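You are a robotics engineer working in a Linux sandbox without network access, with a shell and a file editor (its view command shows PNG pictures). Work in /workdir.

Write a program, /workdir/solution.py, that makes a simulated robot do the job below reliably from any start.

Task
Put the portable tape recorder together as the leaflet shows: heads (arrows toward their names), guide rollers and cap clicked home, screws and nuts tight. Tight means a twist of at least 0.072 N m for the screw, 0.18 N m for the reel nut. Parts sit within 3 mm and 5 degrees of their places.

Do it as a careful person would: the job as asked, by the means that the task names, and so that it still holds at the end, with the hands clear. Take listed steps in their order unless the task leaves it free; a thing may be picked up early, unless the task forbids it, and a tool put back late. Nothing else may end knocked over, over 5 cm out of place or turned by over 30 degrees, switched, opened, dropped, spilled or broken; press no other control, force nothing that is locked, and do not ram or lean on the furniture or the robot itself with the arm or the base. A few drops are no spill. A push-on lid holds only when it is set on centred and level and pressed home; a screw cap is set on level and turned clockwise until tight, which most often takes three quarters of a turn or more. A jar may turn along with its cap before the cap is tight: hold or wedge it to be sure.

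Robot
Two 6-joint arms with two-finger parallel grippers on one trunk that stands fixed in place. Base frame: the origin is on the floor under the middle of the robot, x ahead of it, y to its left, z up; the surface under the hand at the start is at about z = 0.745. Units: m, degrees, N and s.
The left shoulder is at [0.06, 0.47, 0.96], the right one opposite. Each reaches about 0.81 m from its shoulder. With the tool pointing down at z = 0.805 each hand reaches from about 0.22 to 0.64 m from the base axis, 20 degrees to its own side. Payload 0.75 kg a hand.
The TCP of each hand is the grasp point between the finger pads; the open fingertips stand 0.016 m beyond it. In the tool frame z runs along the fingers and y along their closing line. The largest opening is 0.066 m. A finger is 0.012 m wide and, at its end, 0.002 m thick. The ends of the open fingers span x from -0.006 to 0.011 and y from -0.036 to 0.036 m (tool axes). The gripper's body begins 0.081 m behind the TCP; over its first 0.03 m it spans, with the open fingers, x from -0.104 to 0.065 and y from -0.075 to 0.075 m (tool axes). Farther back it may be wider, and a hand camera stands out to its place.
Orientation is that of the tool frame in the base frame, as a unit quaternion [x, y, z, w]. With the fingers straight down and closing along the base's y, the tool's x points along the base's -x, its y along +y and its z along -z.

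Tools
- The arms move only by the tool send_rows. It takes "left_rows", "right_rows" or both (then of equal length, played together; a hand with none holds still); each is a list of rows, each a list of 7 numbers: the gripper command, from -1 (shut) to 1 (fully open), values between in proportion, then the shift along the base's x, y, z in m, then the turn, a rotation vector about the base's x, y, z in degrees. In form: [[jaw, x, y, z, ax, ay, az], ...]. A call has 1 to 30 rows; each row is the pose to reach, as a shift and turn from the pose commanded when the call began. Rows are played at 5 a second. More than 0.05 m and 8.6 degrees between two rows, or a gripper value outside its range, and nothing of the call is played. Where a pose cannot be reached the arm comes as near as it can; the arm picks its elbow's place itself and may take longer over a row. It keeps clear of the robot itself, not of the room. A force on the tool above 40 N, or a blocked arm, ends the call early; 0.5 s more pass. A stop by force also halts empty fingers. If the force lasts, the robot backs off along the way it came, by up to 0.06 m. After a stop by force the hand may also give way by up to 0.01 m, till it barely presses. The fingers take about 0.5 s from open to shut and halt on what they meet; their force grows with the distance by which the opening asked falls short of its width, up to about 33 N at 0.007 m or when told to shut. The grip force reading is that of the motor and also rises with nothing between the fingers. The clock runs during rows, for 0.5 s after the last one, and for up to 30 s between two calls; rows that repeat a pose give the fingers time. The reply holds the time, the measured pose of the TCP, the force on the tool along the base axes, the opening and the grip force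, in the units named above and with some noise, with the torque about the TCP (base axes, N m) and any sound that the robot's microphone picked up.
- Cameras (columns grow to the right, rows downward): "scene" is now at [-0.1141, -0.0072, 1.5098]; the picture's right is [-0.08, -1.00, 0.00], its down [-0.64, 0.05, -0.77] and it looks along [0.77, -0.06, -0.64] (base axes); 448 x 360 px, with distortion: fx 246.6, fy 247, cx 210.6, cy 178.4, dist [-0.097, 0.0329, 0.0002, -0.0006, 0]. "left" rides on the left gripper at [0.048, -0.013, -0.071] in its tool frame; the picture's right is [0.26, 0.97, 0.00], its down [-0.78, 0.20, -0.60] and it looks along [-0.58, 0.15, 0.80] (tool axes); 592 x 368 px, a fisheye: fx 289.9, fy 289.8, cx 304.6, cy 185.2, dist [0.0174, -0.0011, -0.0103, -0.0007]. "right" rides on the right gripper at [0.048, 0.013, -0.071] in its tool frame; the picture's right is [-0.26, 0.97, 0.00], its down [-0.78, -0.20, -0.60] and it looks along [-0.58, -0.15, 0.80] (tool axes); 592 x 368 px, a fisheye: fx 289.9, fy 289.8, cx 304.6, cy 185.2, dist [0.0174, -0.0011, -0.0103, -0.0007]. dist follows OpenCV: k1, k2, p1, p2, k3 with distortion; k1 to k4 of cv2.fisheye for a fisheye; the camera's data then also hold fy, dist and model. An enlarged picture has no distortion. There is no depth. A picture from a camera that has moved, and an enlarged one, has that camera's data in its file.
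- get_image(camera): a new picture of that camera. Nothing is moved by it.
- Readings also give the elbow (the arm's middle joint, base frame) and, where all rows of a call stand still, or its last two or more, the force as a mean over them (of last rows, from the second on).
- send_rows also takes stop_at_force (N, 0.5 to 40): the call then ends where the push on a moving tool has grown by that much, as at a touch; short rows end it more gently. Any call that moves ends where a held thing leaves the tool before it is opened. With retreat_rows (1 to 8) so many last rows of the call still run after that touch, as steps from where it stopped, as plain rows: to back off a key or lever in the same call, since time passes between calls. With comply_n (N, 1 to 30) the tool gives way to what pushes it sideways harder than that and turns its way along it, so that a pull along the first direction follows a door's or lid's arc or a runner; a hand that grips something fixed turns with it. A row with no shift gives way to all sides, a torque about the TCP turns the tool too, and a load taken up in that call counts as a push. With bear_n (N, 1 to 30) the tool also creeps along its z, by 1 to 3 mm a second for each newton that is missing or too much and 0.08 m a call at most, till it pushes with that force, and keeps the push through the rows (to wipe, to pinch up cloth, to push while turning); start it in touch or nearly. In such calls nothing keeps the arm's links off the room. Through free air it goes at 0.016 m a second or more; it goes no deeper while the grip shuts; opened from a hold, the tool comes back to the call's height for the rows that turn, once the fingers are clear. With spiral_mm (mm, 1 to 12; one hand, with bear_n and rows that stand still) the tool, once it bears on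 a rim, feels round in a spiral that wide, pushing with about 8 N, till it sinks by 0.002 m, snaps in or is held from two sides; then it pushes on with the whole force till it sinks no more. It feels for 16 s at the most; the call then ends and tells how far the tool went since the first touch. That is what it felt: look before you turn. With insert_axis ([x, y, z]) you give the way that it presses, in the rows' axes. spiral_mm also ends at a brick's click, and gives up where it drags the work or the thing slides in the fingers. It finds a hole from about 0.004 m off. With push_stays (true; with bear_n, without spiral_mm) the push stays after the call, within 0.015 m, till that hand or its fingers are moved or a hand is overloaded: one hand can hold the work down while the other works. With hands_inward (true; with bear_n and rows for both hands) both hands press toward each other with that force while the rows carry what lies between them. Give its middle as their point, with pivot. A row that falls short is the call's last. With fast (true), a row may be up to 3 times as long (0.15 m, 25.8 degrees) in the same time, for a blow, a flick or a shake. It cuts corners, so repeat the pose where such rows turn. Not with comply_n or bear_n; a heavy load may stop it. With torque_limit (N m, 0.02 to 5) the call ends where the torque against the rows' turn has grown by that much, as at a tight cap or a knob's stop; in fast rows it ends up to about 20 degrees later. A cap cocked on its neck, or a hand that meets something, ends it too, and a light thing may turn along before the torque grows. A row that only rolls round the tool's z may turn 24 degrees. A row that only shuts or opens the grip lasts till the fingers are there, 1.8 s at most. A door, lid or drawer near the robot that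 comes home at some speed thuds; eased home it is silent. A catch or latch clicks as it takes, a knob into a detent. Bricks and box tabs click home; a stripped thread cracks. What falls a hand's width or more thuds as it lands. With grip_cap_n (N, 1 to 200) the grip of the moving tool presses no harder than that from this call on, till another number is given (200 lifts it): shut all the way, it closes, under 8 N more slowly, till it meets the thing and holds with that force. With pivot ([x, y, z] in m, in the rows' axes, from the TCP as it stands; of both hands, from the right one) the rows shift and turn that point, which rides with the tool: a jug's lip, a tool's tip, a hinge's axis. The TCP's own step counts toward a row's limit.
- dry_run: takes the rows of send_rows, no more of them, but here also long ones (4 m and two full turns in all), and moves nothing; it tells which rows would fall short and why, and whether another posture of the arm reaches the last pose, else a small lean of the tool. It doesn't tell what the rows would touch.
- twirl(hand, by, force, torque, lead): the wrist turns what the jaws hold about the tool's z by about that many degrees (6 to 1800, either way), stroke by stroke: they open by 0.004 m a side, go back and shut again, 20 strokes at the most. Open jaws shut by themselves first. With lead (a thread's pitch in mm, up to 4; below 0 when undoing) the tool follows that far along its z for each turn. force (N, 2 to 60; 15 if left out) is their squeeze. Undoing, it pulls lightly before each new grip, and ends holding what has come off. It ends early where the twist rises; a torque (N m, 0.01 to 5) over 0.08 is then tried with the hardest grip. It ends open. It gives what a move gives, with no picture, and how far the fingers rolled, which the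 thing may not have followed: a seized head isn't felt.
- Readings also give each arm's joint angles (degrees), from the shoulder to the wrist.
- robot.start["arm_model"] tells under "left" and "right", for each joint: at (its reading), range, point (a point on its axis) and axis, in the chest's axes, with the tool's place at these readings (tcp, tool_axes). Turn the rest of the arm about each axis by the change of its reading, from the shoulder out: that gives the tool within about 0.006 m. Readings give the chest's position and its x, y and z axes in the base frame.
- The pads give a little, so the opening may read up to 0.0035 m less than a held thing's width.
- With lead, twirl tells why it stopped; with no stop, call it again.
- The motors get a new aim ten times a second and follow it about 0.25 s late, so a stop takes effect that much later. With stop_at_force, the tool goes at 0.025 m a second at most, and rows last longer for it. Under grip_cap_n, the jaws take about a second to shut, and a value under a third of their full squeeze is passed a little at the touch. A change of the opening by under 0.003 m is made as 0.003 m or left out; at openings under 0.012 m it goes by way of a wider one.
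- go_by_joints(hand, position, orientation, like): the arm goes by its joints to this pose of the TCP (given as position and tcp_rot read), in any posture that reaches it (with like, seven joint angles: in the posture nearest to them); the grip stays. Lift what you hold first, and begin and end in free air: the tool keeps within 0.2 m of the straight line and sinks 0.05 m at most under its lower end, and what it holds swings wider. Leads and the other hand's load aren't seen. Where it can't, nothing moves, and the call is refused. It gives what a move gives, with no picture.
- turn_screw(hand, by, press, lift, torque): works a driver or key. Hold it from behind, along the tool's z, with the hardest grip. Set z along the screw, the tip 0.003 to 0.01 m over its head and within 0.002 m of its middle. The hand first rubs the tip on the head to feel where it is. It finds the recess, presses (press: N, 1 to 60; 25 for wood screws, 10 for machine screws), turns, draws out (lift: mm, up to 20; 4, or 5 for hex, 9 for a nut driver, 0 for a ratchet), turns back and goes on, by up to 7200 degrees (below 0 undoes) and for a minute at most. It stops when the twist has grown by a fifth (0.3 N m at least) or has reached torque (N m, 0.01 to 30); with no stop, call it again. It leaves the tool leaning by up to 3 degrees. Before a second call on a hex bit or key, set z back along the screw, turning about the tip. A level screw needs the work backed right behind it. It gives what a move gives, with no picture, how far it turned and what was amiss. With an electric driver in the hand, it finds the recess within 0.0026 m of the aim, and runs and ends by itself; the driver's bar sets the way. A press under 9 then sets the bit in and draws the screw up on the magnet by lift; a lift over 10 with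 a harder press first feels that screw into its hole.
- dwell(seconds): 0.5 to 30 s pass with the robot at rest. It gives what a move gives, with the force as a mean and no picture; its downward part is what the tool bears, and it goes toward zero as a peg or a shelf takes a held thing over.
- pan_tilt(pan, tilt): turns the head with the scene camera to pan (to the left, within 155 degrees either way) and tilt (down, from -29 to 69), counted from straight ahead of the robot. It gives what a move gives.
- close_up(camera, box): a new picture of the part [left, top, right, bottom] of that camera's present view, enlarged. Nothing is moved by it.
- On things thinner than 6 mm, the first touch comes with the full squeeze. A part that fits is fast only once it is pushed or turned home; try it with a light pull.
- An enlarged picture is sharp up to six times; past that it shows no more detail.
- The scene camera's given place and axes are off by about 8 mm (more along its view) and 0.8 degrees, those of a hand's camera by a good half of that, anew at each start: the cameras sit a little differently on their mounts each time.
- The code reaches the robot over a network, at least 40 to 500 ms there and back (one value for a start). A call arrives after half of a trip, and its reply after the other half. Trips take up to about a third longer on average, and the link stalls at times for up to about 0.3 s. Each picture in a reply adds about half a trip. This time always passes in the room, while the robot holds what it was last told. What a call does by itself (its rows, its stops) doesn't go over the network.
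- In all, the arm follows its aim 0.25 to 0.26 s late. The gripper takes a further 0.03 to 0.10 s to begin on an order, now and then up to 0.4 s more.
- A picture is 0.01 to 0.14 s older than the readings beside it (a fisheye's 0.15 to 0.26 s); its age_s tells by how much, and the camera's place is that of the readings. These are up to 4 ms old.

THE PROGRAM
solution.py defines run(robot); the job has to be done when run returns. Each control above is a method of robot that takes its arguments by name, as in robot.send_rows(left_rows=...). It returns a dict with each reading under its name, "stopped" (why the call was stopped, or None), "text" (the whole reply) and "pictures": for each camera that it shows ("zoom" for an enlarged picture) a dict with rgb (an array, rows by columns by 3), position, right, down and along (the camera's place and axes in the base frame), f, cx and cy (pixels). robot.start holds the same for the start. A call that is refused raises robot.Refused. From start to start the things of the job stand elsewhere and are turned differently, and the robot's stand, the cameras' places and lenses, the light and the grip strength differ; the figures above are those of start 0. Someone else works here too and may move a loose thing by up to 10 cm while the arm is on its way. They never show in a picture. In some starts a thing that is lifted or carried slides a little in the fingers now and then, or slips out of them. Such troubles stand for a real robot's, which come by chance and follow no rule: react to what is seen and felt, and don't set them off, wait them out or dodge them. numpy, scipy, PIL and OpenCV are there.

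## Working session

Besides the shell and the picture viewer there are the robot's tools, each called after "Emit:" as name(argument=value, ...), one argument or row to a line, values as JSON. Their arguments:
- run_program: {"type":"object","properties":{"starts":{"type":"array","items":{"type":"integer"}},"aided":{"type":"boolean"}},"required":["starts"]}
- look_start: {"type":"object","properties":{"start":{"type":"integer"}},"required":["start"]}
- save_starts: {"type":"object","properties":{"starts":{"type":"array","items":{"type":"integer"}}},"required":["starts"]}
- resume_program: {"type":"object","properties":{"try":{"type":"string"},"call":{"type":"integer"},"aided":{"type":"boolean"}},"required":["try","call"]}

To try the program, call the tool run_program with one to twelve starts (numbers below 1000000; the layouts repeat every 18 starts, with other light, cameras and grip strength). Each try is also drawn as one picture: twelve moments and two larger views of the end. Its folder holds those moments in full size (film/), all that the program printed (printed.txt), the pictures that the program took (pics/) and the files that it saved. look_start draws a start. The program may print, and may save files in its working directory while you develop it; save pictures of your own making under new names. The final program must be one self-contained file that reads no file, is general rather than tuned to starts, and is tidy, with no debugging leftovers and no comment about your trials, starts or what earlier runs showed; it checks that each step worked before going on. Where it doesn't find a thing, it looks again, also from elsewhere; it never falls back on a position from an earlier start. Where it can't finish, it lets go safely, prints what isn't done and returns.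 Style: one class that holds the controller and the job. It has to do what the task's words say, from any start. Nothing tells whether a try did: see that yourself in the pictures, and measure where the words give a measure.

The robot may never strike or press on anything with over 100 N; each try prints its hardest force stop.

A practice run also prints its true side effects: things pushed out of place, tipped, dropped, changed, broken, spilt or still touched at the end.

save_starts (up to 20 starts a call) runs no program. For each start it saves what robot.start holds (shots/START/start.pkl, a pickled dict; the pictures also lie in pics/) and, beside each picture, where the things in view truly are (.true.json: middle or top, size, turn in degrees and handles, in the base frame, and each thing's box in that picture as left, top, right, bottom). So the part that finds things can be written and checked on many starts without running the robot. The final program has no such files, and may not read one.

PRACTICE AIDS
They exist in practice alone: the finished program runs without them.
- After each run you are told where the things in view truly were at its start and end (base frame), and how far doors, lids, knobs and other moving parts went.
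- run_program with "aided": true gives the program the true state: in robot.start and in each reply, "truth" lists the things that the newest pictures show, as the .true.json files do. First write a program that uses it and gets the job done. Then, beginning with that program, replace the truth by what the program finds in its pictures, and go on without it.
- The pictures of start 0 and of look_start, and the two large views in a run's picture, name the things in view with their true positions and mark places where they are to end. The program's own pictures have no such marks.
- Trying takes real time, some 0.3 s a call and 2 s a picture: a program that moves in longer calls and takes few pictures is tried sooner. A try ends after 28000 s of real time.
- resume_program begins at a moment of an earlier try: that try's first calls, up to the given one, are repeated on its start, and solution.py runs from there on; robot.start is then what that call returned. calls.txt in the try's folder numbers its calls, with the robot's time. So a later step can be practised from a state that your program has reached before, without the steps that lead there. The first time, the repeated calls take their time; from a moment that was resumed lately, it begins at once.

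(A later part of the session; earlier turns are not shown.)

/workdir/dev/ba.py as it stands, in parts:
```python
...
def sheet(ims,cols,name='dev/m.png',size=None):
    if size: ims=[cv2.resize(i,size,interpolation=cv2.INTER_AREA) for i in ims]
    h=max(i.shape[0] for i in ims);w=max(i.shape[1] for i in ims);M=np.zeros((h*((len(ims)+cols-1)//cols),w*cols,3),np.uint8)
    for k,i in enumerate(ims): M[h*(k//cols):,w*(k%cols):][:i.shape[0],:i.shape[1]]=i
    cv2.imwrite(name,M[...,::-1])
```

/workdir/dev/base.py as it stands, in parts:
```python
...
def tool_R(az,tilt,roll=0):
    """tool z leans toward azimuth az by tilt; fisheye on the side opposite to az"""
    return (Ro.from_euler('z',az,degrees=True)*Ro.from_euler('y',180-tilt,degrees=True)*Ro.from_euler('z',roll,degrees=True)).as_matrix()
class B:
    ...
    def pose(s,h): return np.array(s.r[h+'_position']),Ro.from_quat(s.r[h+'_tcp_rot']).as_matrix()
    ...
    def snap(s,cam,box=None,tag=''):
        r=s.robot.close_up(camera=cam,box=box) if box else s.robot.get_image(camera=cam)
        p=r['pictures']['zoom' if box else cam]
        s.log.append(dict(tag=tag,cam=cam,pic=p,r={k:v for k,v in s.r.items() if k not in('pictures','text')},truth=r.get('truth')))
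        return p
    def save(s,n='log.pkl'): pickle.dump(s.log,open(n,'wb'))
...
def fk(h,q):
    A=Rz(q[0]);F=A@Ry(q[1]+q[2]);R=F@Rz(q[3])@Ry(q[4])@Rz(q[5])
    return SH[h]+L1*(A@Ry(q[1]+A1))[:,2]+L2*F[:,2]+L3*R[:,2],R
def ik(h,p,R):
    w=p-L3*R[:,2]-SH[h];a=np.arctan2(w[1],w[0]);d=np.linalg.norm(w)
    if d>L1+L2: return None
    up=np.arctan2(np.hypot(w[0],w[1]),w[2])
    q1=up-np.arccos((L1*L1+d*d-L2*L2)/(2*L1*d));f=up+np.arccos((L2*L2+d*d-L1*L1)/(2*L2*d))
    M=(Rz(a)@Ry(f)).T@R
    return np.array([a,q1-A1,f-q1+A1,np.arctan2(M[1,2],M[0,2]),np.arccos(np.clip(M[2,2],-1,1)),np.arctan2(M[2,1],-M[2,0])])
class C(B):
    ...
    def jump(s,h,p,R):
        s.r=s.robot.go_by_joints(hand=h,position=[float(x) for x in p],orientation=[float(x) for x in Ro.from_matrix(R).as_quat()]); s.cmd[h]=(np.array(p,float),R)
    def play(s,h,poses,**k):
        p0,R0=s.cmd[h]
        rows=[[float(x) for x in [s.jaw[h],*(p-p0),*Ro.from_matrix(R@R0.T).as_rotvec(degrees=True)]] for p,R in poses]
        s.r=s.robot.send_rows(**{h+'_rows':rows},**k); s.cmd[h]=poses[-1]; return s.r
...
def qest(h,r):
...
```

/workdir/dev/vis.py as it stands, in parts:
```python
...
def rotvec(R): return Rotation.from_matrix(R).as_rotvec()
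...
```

View /workdir/dev/m.png

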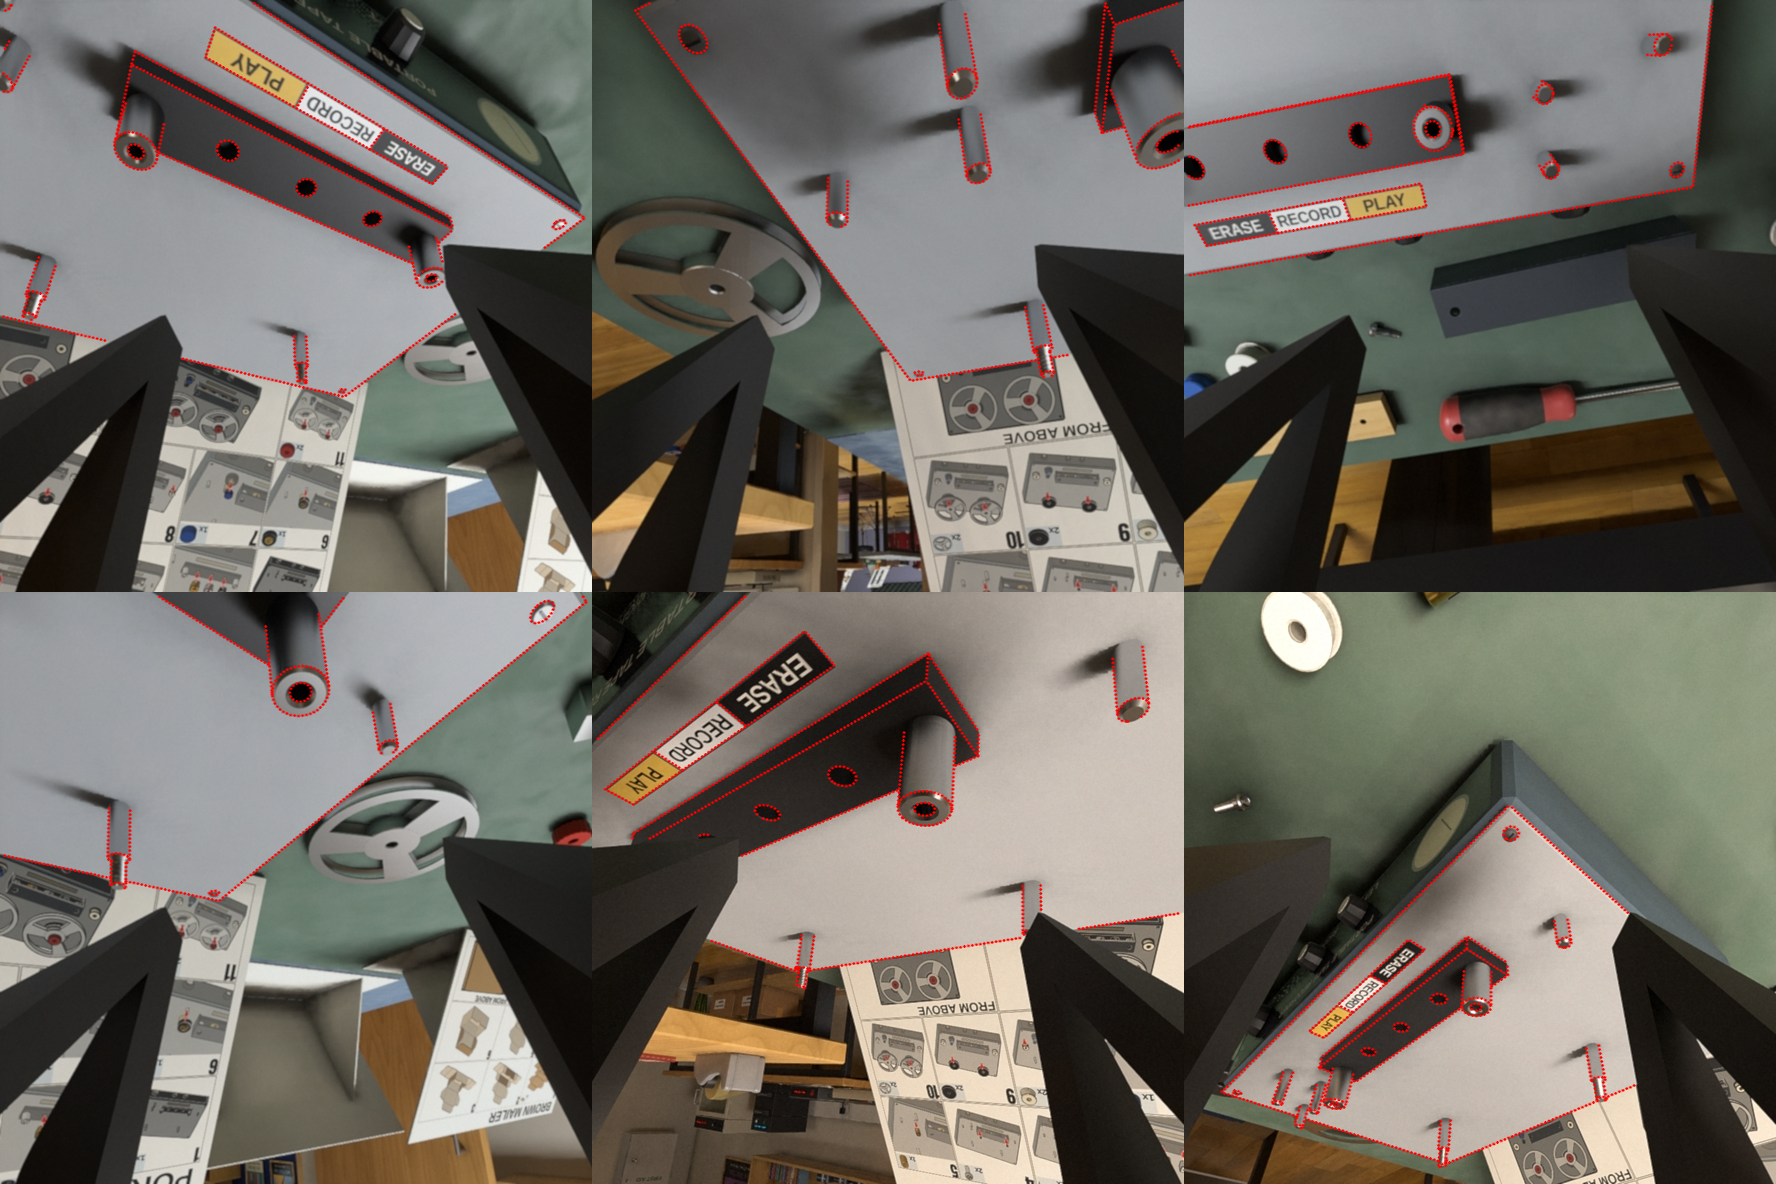

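```bash
cd /workdir
python3 - <<'E'
import sys; sys.path.insert(0,'dev')
from ba import *
def jac(h,q):
    p,R=fk(h,q);J=[]
    for i in range(6):
        p2,R2=fk(h,q+1e-6*np.eye(6)[i]);J.append(np.r_[p2-p,rotvec(R2@R.T)]/1e-6)
    return np.array(J).T
for s in (18,0):
    L=pickle.load(open(f'runs/007_start{s}/log.pkl','rb'))
    E=[];Tq=[]
    for l in L:
        q=qest('right',l['r'])[0];E.append(q-l['qc']);Tq.append(jac('right',q).T@np.r_[l['r']['right_ft_force'],l['r']['right_moment']])
    E=np.array(E);Tq=np.array(Tq)
    for j in range(6):
        a=np.polyfit(E[:,j],Tq[:,j],1);print(s,j,'k',round(a[0],1),'e0',round(np.degrees(-a[1]/a[0]),2),'corr',round(np.corrcoef(E[:,j],Tq[:,j])[0,1],2),'tau range',np.percentile(Tq[:,j],[5,95]),'e range',np.degrees(np.percentile(E[:,j],[5,95])))
E
```

```text
18 0 k 23.7 e0 -0.01 corr 0.34 tau range [-0.42  0.56] e range [-0.36  0.34]
18 1 k -7.0 e0 2.66 corr -0.14 tau range [-0.68  0.93] e range [0.54 2.15]
18 2 k 206.0 e0 0.48 corr 0.67 tau range [-2.01  2.1 ] e range [-0.01  0.84]
18 3 k 16.7 e0 -0.06 corr 0.34 tau range [-0.19  0.24] e range [-0.33  0.17]
18 4 k 129.4 e0 0.27 corr 0.58 tau range [-1.56  1.49] e range [-0.24  0.63]
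18 5 k 10.5 e0 0.07 corr 0.85 tau range [-0.09  0.09] e range [-0.39  0.47]
0 0 k 4.3 e0 -0.52 corr 0.01 tau range [-0.33  0.54] e range [0.07 0.15]
0 1 k -42.1 e0 1.19 corr -0.67 tau range [-0.48  0.86] e range [0.61 1.42]
0 2 k 270.0 e0 0.37 corr 0.87 tau range [-0.6  2. ] e range [0.33 0.8 ]
0 3 k 16.9 e0 -0.02 corr 0.15 tau range [-0.13  0.18] e range [0.05 0.15]
0 4 k 173.0 e0 0.19 corr 0.8 tau range [-0.35  1.38] e range [0.16 0.59]
0 5 k 9.6 e0 -0.03 corr 0.8 tau range [-0.02  0.08] e range [-0.02  0.37]
```

```bash
cd /workdir; cat > solution.py <<'E'
import os,sys,time,traceback
sys.path.insert(0,'/workdir/dev')
from base import *
np.set_printoptions(precision=1,suppress=True,linewidth=200)
F=open('log.txt','w')
def rec(b,h,tag):
    b.log.append(dict(tag=tag,qc=ik(h,*b.cmd[h]),h=h,r={k:v for k,v in b.r.items() if k not in('pictures','text','truth')}))
    print(tag,b.cmd[h][0]*1000,b.pose(h)[0]*1000,'dq',np.round(np.degrees(qest(h,b.r)[0]-ik(h,*b.cmd[h])),2).tolist(),b.r[h+'_ft_force'],b.r['stopped'] or '',file=F,flush=True)
def line(b,h,p,n=None,**k):
    p0,R=b.cmd[h];p=np.array(p,float);n=n or max(1,int(np.ceil(np.linalg.norm(p-p0)/.015)))
    b.play(h,[(p0+(p-p0)*(i+1)/n,R) for i in range(n)],**k)
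def run(robot):
    b=C(robot); st=int(os.getcwd().split('start')[-1])
    try: job(b,st,robot)
    except Exception: traceback.print_exc()
    b.save()
def job(b,st,robot):
    h='right'
    if st==0:
        b.jump(h,[.5,-.17,.93],tool_R(0,5));b.snap(h,[185,0,425,240],'finger')
        P=[(.343,-.355,.795,0,0),(.343,-.355,.79,20,35),(.314,-.44,.795,0,0),(.314,-.44,.79,40,35),(.427,-.348,.79,20,35),(.496,-.374,.79,0,35),(.6,-.37,.80,0,35),(.56,-.37,.85,0,0),(.42,-.2,.84,0,40),(.42,-.2,.85,180,10),(.42,-.2,.85,60,25),(.41,-.083,.785,45,0),(.35,-.04,.80,45,30),(.35,.0,.84,50,15)]
        for x,y,z,az,t in P:
            b.jump(h,[x,y,z+.05],tool_R(az,t));line(b,h,[x,y,z+.012])
            b.snap(h,[150,0,450,300] if z>.83 else [220,40,400,220],'view');line(b,h,[x,y,z+.06])
    if st==18:
        b.jaw[h]=-1
        for p,R in (([.40,-.42,.80],tool_R(8,0)),([.60,-.14,.87],tool_R(30,30))):
            b.jump(h,np.add(p,[0,0,.08]),R);line(b,h,p);rec(b,h,'hover')
            for i in range(9):
                line(b,h,b.cmd[h][0]-[0,0,.007]);rec(b,h,'press')
                if b.r['stopped']: break
            line(b,h,np.add(p,[0,0,.08]))
    if st==36:
        b.jaw[h]=-1
        b.jump(h,[.53,-.29,.9],tool_R(0,0));line(b,h,[.53,-.29,.815]);rec(b,h,'hover')
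        for i in range(10):
            line(b,h,b.cmd[h][0]+[0,.01,0]);rec(b,h,'push')
            if b.r['stopped']: break
        line(b,h,b.cmd[h][0]+[0,-.05,0]);line(b,h,b.cmd[h][0]+[0,0,.1])
        b.jump(h,[.35,-.1,.88],tool_R(0,0));line(b,h,[.35,-.1,.775]);rec(b,h,'hover')
        for i in range(5):
            line(b,h,b.cmd[h][0]+[0,.01,0]);rec(b,h,'pushblock')
        line(b,h,b.cmd[h][0]+[0,0,.1]);robot.get_image(camera='scene')
E
```

```text
(no output)
```

Emit:
run_program(
  starts=[0,18,36],
  aided=true,
)

```text
start 0: the program ran to its end; ended at 68 s after 58 calls; force stops 1, the hardest at 40 N; side effects: none; picture: runs/008_start0/film.png
truly, at the start (base frame, m): portable tape recorder middle [0.585, -0.114, 0.798], turned -91.0 degrees; head cover middle [0.429, -0.203, 0.762], turned -88.0 degrees; reel table middle [0.457, 0.185, 0.752], turned 179.0 degrees; empty reel middle [0.664, 0.161, 0.75], turned -64.0 degrees; reel table middle [0.496, -0.374, 0.752], turned -73.0 degrees; empty reel middle [0.632, -0.369, 0.75], turned 117.0 degrees; capstan sleeve middle [0.314, -0.44, 0.755], turned 68.0 degrees; pinch roller middle [0.343, -0.355, 0.753], turned 30.0 degrees; erase head middle [0.371, 0.275, 0.754], turned -96.0 degrees; record head middle [0.52, 0.16, 0.754], turned 148.0 degrees; playback head middle [0.435, 0.069, 0.754], turned -12.0 degrees; screw middle [0.378, 0.183, 0.748], turned 62.0 degrees; screw middle [0.407, -0.083, 0.748], turned 180.0 degrees; guide roller middle [0.405, 0.015, 0.754], turned 158.0 degrees; guide roller middle [0.427, -0.348, 0.754], turned -58.0 degrees; roller cap middle [0.391, 0.066, 0.751], turned 137.0 degrees
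truly, at the end (base frame, m): portable tape recorder middle [0.585, -0.114, 0.798], turned -91.0 degrees; head cover middle [0.429, -0.203, 0.762], turned -88.0 degrees; reel table middle [0.457, 0.185, 0.752], turned 179.0 degrees; empty reel middle [0.664, 0.161, 0.75], turned -64.0 degrees; reel table middle [0.496, -0.374, 0.752], turned -73.0 degrees; empty reel middle [0.632, -0.369, 0.75], turned 117.0 degrees; capstan sleeve middle [0.314, -0.44, 0.755], turned 68.0 degrees; pinch roller middle [0.343, -0.355, 0.753], turned 30.0 degrees; erase head middle [0.371, 0.275, 0.754], turned -96.0 degrees; record head middle [0.52, 0.16, 0.754], turned 148.0 degrees; playback head middle [0.435, 0.069, 0.754], turned -12.0 degrees; screw middle [0.378, 0.183, 0.748], turned 62.0 degrees; screw middle [0.407, -0.083, 0.748], turned 180.0 degrees; guide roller middle [0.405, 0.015, 0.754], turned 158.0 degrees; guide roller middle [0.427, -0.348, 0.754], turned -58.0 degrees; roller cap middle [0.391, 0.066, 0.751], turned 137.0 degrees

start 18: the program ran to its end; ended at 34 s after 23 calls; force stops 1, the hardest at 52 N; side effects: none; picture: runs/008_start18/film.png
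truly, at the start (base frame, m): portable tape recorder middle [0.585, -0.114, 0.798], turned -91.0 degrees; head cover middle [0.429, -0.203, 0.762], turned -88.0 degrees; reel table middle [0.457, 0.185, 0.752], turned 179.0 degrees; empty reel middle [0.664, 0.161, 0.75], turned -64.0 degrees; reel table middle [0.496, -0.374, 0.752], turned -73.0 degrees; empty reel middle [0.632, -0.369, 0.75], turned 117.0 degrees; capstan sleeve middle [0.314, -0.44, 0.755], turned 68.0 degrees; pinch roller middle [0.343, -0.355, 0.753], turned 30.0 degrees; erase head middle [0.371, 0.275, 0.754], turned -96.0 degrees; record head middle [0.52, 0.16, 0.754], turned 148.0 degrees; playback head middle [0.435, 0.069, 0.754], turned -12.0 degrees; screw middle [0.378, 0.183, 0.748], turned 62.0 degrees; screw middle [0.407, -0.083, 0.748], turned 180.0 degrees; guide roller middle [0.405, 0.015, 0.754], turned 158.0 degrees; guide roller middle [0.427, -0.348, 0.754], turned -58.0 degrees; roller cap middle [0.391, 0.066, 0.751], turned 137.0 degrees
truly, at the end (base frame, m): portable tape recorder middle [0.585, -0.114, 0.798], turned -91.0 degrees; head cover middle [0.429, -0.203, 0.762], turned -88.0 degrees; reel table middle [0.457, 0.185, 0.752], turned 179.0 degrees; empty reel middle [0.664, 0.161, 0.75], turned -64.0 degrees; reel table middle [0.496, -0.374, 0.752], turned -73.0 degrees; empty reel middle [0.632, -0.369, 0.75], turned 117.0 degrees; pinch roller middle [0.343, -0.355, 0.753], turned 30.0 degrees; erase head middle [0.371, 0.275, 0.754], turned -96.0 degrees; record head middle [0.52, 0.16, 0.754], turned 148.0 degrees; playback head middle [0.435, 0.069, 0.754], turned -12.0 degrees; screw middle [0.378, 0.183, 0.748], turned 62.0 degrees; screw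 middle [0.407, -0.083, 0.748], turned 180.0 degrees; guide roller middle [0.405, 0.015, 0.754], turned 158.0 degrees; guide roller middle [0.427, -0.348, 0.754], turned -58.0 degrees; roller cap middle [0.391, 0.066, 0.751], turned 137.0 degrees; reel nut middle [0.584, 0.284, 0.752], turned 39.0 degrees

start 36: the program ran to its end; ended at 24 s after 22 calls; force stops 1, the hardest at 40 N; side effects: none; picture: runs/008_start36/film.png
truly, at the start (base frame, m): portable tape recorder middle [0.585, -0.114, 0.798], turned -91.0 degrees; head cover middle [0.429, -0.203, 0.762], turned -88.0 degrees; reel table middle [0.457, 0.185, 0.752], turned 179.0 degrees; empty reel middle [0.664, 0.161, 0.75], turned -63.0 degrees; reel table middle [0.496, -0.374, 0.752], turned -73.0 degrees; empty reel middle [0.632, -0.369, 0.75], turned 117.0 degrees; capstan sleeve middle [0.314, -0.44, 0.755], turned 68.0 degrees; pinch roller middle [0.343, -0.355, 0.753], turned 30.0 degrees; erase head middle [0.371, 0.275, 0.754], turned -96.0 degrees; record head middle [0.52, 0.16, 0.754], turned 148.0 degrees; playback head middle [0.435, 0.069, 0.754], turned -12.0 degrees; screw middle [0.378, 0.183, 0.748], turned 62.0 degrees; screw middle [0.407, -0.083, 0.748], turned 180.0 degrees; guide roller middle [0.405, 0.015, 0.754], turned 158.0 degrees; guide roller middle [0.427, -0.348, 0.754], turned -58.0 degrees; roller cap middle [0.391, 0.066, 0.751], turned 137.0 degrees
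truly, at the end (base frame, m): portable tape recorder middle [0.585, -0.114, 0.798], turned -91.0 degrees; head cover middle [0.429, -0.203, 0.762], turned -88.0 degrees; reel table middle [0.457, 0.185, 0.752], turned 179.0 degrees; empty reel middle [0.664, 0.161, 0.75], turned -63.0 degrees; reel table middle [0.496, -0.374, 0.752], turned -73.0 degrees; capstan sleeve middle [0.314, -0.44, 0.755], turned 68.0 degrees; pinch roller middle [0.343, -0.355, 0.753], turned 30.0 degrees; erase head middle [0.371, 0.275, 0.754], turned -96.0 degrees; record head middle [0.52, 0.16, 0.754], turned 148.0 degrees; playback head middle [0.435, 0.069, 0.754], turned -12.0 degrees; screw middle [0.378, 0.183, 0.748], turned 62.0 degrees; screw middle [0.407, -0.083, 0.748], turned 180.0 degrees; guide roller middle [0.405, 0.015, 0.754], turned 158.0 degrees; guide roller middle [0.427, -0.348, 0.754], turned -58.0 degrees; roller cap middle [0.391, 0.066, 0.751], turned 137.0 degrees; reel nut middle [0.584, 0.284, 0.752], turned 39.0 degrees
```

```bash
cd /workdir; ls dev runs; cat solution.py; cat dev/base.py
```

```text
dev:
__pycache__
ba.py
base.py
fing.pkl
m.png
m2.png
mont.py
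recviews.pkl
recviews2.pkl
scenes.png
t_fing.py
t_rec.py
t_rec2.py
vis.py

runs:
002_start1
003_start0
004_start0
005_start0
006_start0
006_start1
006_start2
007_start0
007_start18
007_start36
007_start54
008_start0
008_start18
008_start36
import os,sys,time,traceback
sys.path.insert(0,'/workdir/dev')
from base import *
np.set_printoptions(precision=1,suppress=True,linewidth=200)
F=open('log.txt','w')
def rec(b,h,tag):
    b.log.append(dict(tag=tag,qc=ik(h,*b.cmd[h]),h=h,r={k:v for k,v in b.r.items() if k not in('pictures','text','truth')}))
    print(tag,b.cmd[h][0]*1000,b.pose(h)[0]*1000,'dq',np.round(np.degrees(qest(h,b.r)[0]-ik(h,*b.cmd[h])),2).tolist(),b.r[h+'_ft_force'],b.r['stopped'] or '',file=F,flush=True)
def line(b,h,p,n=None,**k):
    p0,R=b.cmd[h];p=np.array(p,float);n=n or max(1,int(np.ceil(np.linalg.norm(p-p0)/.015)))
    b.play(h,[(p0+(p-p0)*(i+1)/n,R) for i in range(n)],**k)
def run(robot):
    b=C(robot); st=int(os.getcwd().split('start')[-1])
    try: job(b,st,robot)
    except Exception: traceback.print_exc()
    b.save()
def job(b,st,robot):
    h='right'
    if st==0:
        b.jump(h,[.5,-.17,.93],tool_R(0,5));b.snap(h,[185,0,425,240],'finger')
        P=[(.343,-.355,.795,0,0),(.343,-.355,.79,20,35),(.314,-.44,.795,0,0),(.314,-.44,.79,40,35),(.427,-.348,.79,20,35),(.496,-.374,.79,0,35),(.6,-.37,.80,0,35),(.56,-.37,.85,0,0),(.42,-.2,.84,0,40),(.42,-.2,.85,180,10),(.42,-.2,.85,60,25),(.41,-.083,.785,45,0),(.35,-.04,.80,45,30),(.35,.0,.84,50,15)]
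        for x,y,z,az,t in P:
            b.jump(h,[x,y,z+.05],tool_R(az,t));line(b,h,[x,y,z+.012])
            b.snap(h,[150,0,450,300] if z>.83 else [220,40,400,220],'view');line(b,h,[x,y,z+.06])
    if st==18:
        b.jaw[h]=-1
        for p,R in (([.40,-.42,.80],tool_R(8,0)),([.60,-.14,.87],tool_R(30,30))):
            b.jump(h,np.add(p,[0,0,.08]),R);line(b,h,p);rec(b,h,'hover')
            for i in range(9):
                line(b,h,b.cmd[h][0]-[0,0,.007]);rec(b,h,'press')
                if b.r['stopped']: break
            line(b,h,np.add(p,[0,0,.08]))
    if st==36:
        b.jaw[h]=-1
        b.jump(h,[.53,-.29,.9],tool_R(0,0));line(b,h,[.53,-.29,.815]);rec(b,h,'hover')
        for i in range(10):
            line(b,h,b.cmd[h][0]+[0,.01,0]);rec(b,h,'push')
            if b.r['stopped']: break
        line(b,h,b.cmd[h][0]+[0,-.05,0]);line(b,h,b.cmd[h][0]+[0,0,.1])
        b.jump(h,[.35,-.1,.88],tool_R(0,0));line(b,h,[.35,-.1,.775]);rec(b,h,'hover')
        for i in range(5):
            line(b,h,b.cmd[h][0]+[0,.01,0]);rec(b,h,'pushblock')
        line(b,h,b.cmd[h][0]+[0,0,.1]);robot.get_image(camera='scene')
import numpy as np, pickle
from scipy.spatial.transform import Rotation as Ro
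SH={'left':np.array([.06,.47,.96]),'right':np.array([.06,-.47,.96])}
def tool_R(az,tilt,roll=0):
    """tool z leans toward azimuth az by tilt; fisheye on the side opposite to az"""
    return (Ro.from_euler('z',az,degrees=True)*Ro.from_euler('y',180-tilt,degrees=True)*Ro.from_euler('z',roll,degrees=True)).as_matrix()
class B:
    def __init__(s,robot):
        s.robot=robot; s.r=robot.start; s.jaw={'left':1,'right':1}; s.log=[]
    def pose(s,h): return np.array(s.r[h+'_position']),Ro.from_quat(s.r[h+'_tcp_rot']).as_matrix()
    def step(s,h,d,rv=(0,0,0),n=None,hold=0,**k):
        d=np.array(d,float);rv=np.array(rv,float)
        if n is None: n=max(1,int(np.ceil(max(np.linalg.norm(d)/.03,np.linalg.norm(rv)/8))))
        n=min(n,30)
        rows=[[s.jaw[h],*(d*(i+1)/n),*(rv*(i+1)/n)] for i in range(n)]
        rows+= [rows[-1]]*hold
        s.r=s.robot.send_rows(**{h+'_rows':[[float(x) for x in r] for r in rows]},**k); return s.r
    def go(s,h,p,R,it=1):
        for _ in range(it):
            p0,R0=s.pose(h)
            s.step(h,np.array(p)-p0,Ro.from_matrix(R@R0.T).as_rotvec(degrees=True))
    def snap(s,cam,box=None,tag=''):
        r=s.robot.close_up(camera=cam,box=box) if box else s.robot.get_image(camera=cam)
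        p=r['pictures']['zoom' if box else cam]
        s.log.append(dict(tag=tag,cam=cam,pic=p,r={k:v for k,v in s.r.items() if k not in('pictures','text')},truth=r.get('truth')))
        return p
    def save(s,n='log.pkl'): pickle.dump(s.log,open(n,'wb'))
L1=np.hypot(.3,.06);L2=.3;L3=.1998;A1=np.arctan2(.06,.3)
def Rz(a): c,s=np.cos(a),np.sin(a); return np.array([[c,-s,0],[s,c,0],[0,0,1]])
def Ry(a): c,s=np.cos(a),np.sin(a); return np.array([[c,0,s],[0,1,0],[-s,0,c]])
def fk(h,q):
    A=Rz(q[0]);F=A@Ry(q[1]+q[2]);R=F@Rz(q[3])@Ry(q[4])@Rz(q[5])
    return SH[h]+L1*(A@Ry(q[1]+A1))[:,2]+L2*F[:,2]+L3*R[:,2],R
def ik(h,p,R):
    w=p-L3*R[:,2]-SH[h];a=np.arctan2(w[1],w[0]);d=np.linalg.norm(w)
    if d>L1+L2: return None
    up=np.arctan2(np.hypot(w[0],w[1]),w[2])
    q1=up-np.arccos((L1*L1+d*d-L2*L2)/(2*L1*d));f=up+np.arccos((L2*L2+d*d-L1*L1)/(2*L2*d))
    M=(Rz(a)@Ry(f)).T@R
    return np.array([a,q1-A1,f-q1+A1,np.arctan2(M[1,2],M[0,2]),np.arccos(np.clip(M[2,2],-1,1)),np.arctan2(M[2,1],-M[2,0])])
class C(B):
    def __init__(s,robot): super().__init__(robot); s.cmd={}
    def jump(s,h,p,R):
        s.r=s.robot.go_by_joints(hand=h,position=[float(x) for x in p],orientation=[float(x) for x in Ro.from_matrix(R).as_quat()]); s.cmd[h]=(np.array(p,float),R)
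    def play(s,h,poses,**k):
        p0,R0=s.cmd[h]
        rows=[[float(x) for x in [s.jaw[h],*(p-p0),*Ro.from_matrix(R@R0.T).as_rotvec(degrees=True)]] for p,R in poses]
        s.r=s.robot.send_rows(**{h+'_rows':rows},**k); s.cmd[h]=poses[-1]; return s.r
    def q(s,h): return ik(h,*s.pose(h))
def qest(h,r):
    j=np.radians(r[h+'_joint angles']); sg=-1 if h=='left' else 1
    q=np.array([sg*j[0],j[1],j[3],sg*j[4],j[5],sg*j[6]])
    p=np.array(r[h+'_position']);R=Ro.from_quat(r[h+'_tcp_rot']).as_matrix();el=np.array(r[h+'_elbow']);off=np.array(r['chest position'])-[0,0,.96]
    def res(x):
        pp,RR=fk(h,x); e=SH[h]+L1*(Rz(x[0])@Ry(x[1]+A1))[:,2]
        return np.r_[(pp+off-p)/1e-4,Ro.from_matrix(RR@R.T).as_rotvec()/1e-3,(e+off-el)/1e-4,(x-q)/8e-4]
    r0=res(q);J=np.array([(res(q+1e-5*np.eye(6)[i])-r0)/1e-5 for i in range(6)]).T
    x=q-np.linalg.lstsq(J,r0,rcond=None)[0]
    return x,res(x)
```

```bash
cd /workdir; cat runs/008_start18/log.txt | cut -c1-260 | head -80; echo ------; cat runs/008_start36/log.txt | cut -c1-260 | head -80; echo -----; cat runs/008_start0/log.txt | cut -c1-260 | head -40
```

```text
hover [ 400. -420.  800.] [ 399.  -418.6  799.5] dq [0.3, 0.17, -0.16, -0.08, 0.39, 0.23] [1.1, 0.2, 2.2] 
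press [ 400. -420.  793.] [ 398.3 -418.8  791.3] dq [0.29, 0.31, -0.01, -0.09, 0.13, 0.23] [0.8, 1.1, 1.9] 
press [ 400. -420.  786.] [ 397.6 -419.1  784.7] dq [0.27, 0.15, 0.15, -0.09, 0.14, 0.16] [1.2, 1.2, 2.0] 
press [ 400. -420.  779.] [ 397.5 -418.9  777.6] dq [0.31, 0.2, 0.08, -0.09, 0.26, 0.17] [0.2, 0.4, 1.6] 
press [ 400. -420.  772.] [ 397.6 -419.   770.4] dq [0.25, 0.18, 0.09, -0.06, 0.23, 0.14] [0.0, 0.8, 1.3] 
press [ 400. -420.  765.] [ 397.9 -419.4  764.4] dq [0.21, 0.1, 0.04, -0.07, 0.34, 0.07] [0.8, -0.2, 2.1] 
press [ 400. -420.  758.] [ 397.7 -419.7  761.4] dq [0.12, -0.56, 0.04, -0.06, 0.95, -0.03] [-5.4, -0.1, 15.6] 
press [ 400. -420.  751.] [ 398.  -419.9  761.2] dq [0.06, -1.74, 0.06, -0.11, 2.01, -0.08] [-10.6, -2.8, 33.0] 
press [ 400. -420.  744.] [ 398.4 -420.8  761. ] dq [0.01, -2.94, 0.22, -0.5, 2.85, -0.82] [-10.6, -1.9, 32.0] stopped in row 1 (right hand): the force on the tool passed its limit at 52 N (the readings are from after the stop); the commanded pose is now the m
hover [ 600. -140.  870.] [ 597.5 -142.2  862.4] dq [-0.05, 0.56, 0.11, 0.06, 0.51, -0.02] [0.7, 0.6, 1.6] 
press [ 600. -140.  863.] [ 598.1 -141.6  855.8] dq [-0.02, 0.66, -0.15, 0.02, 0.59, -0.02] [0.1, 0.2, 1.9] 
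press [ 600. -140.  856.] [ 597.7 -141.7  848.5] dq [-0.02, 0.67, -0.16, 0.05, 0.72, 0.01] [0.7, -0.2, 1.8] 
press [ 600. -140.  849.] [ 598.  -141.8  842. ] dq [-0.02, 0.66, -0.18, 0.01, 0.65, 0.0] [1.8, -0.9, 2.0] 
press [ 600. -140.  842.] [ 598.1 -141.5  836.3] dq [-0.03, 0.62, -0.36, 0.08, 0.85, -0.05] [0.5, 0.6, 2.3] 
press [ 600. -140.  835.] [ 598.9 -141.3  833.3] dq [-0.05, 0.22, -0.32, 0.08, 0.82, -0.03] [-1.0, -0.5, 4.5] 
press [ 600. -140.  828.] [ 600.4 -140.1  833.1] dq [-0.06, -0.21, -0.66, 0.09, 0.99, -0.04] [-7.1, -4.5, 11.5] 
press [ 600. -140.  821.] [ 602.5 -138.8  833.1] dq [-0.03, -0.74, -0.83, 0.02, 0.92, -0.09] [-9.2, -6.5, 16.7] 
press [ 600. -140.  814.] [ 604.6 -137.6  833. ] dq [-0.03, -1.23, -1.06, 0.06, 0.91, -0.1] [-12.7, -8.4, 19.8] 
press [ 600. -140.  807.] [ 606.7 -136.3  833.1] dq [-0.06, -1.77, -1.24, 0.07, 0.85, -0.16] [-12.2, -6.4, 23.7] 
------
hover [ 530. -290.  815.] [ 528.5 -291.7  811.5] dq [-0.1, 0.52, -0.22, -0.02, 0.53, 0.08] [1.1, 0.4, 1.9] 
push [ 530. -280.  815.] [ 524.2 -283.7  807.2] dq [-0.13, 0.56, 0.68, 0.0, 0.28, -0.18] [-6.6, -1.8, 1.2] 
push [ 530. -270.  815.] [ 524.7 -275.1  806.3] dq [-0.28, 0.53, 0.87, -0.01, 0.09, -0.32] [-5.6, -2.7, 1.4] 
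push [ 530. -260.  815.] [ 525.9 -274.7  806.8] dq [-1.24, 0.32, 1.18, -0.21, 0.5, -0.21] [-8.2, -6.8, 3.2] 
push [ 530. -250.  815.] [ 528.6 -274.2  807.3] dq [-2.2, 0.25, 1.18, -0.53, 0.99, -0.23] [-11.7, -11.6, 7.3] 
push [ 530. -240.  815.] [ 530.5 -274.   807.7] dq [-3.14, 0.16, 1.28, -0.88, 1.56, -0.27] [-17.1, -15.4, 10.0] 
push [ 530. -230.  815.] [ 532.5 -273.9  807.7] dq [-4.1, -0.06, 1.73, -1.14, 1.74, -0.34] [-18.7, -19.8, 11.7] 
push [ 530. -220.  815.] [ 536.7 -274.2  808. ] dq [-4.99, 0.06, 1.49, -1.82, 2.27, -0.2] [-19.8, -22.1, 12.8] 
push [ 530. -210.  815.] [ 540.  -273.9  807.9] dq [-5.89, 0.05, 1.54, -2.18, 2.72, -0.22] [-24.3, -25.4, 15.8] 
push [ 530. -200.  815.] [ 543.2 -275.7  808.4] dq [-7.12, -0.55, 2.59, -2.29, 2.53, -0.75] [3.2, 1.1, 0.2] stopped in row 1 (right hand): the force on the tool passed its limit at 40 N (the readings are from after the stop); the commanded pose is now the meas
hover [ 350. -100.  775.] [ 349.5 -101.7  772.2] dq [-0.01, 0.36, -0.02, -0.13, 0.14, -0.13] [1.2, 0.4, 1.8] 
pushblock [350. -90. 775.] [347.2 -97.  767. ] dq [-0.23, 0.59, 0.79, -0.07, -0.04, -0.27] [-4.2, -3.9, 1.8] 
pushblock [350. -80. 775.] [346.9 -87.2 767.5] dq [-0.15, 0.45, 0.91, -0.14, 0.0, -0.23] [-3.7, -5.3, 1.5] 
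pushblock [350. -70. 775.] [346.8 -76.8 766.8] dq [-0.07, 0.49, 0.92, -0.16, -0.1, -0.19] [-2.9, -5.4, 2.0] 
pushblock [350. -60. 775.] [349.6 -68.7 767.5] dq [-0.48, 0.48, 0.81, -0.16, 0.1, -0.25] [-3.7, -6.0, 3.4] 
pushblock [350. -50. 775.] [350.4 -59.8 767.7] dq [-0.58, 0.34, 1.0, -0.28, 0.05, -0.14] [-3.4, -5.8, 4.0] 
-----
```

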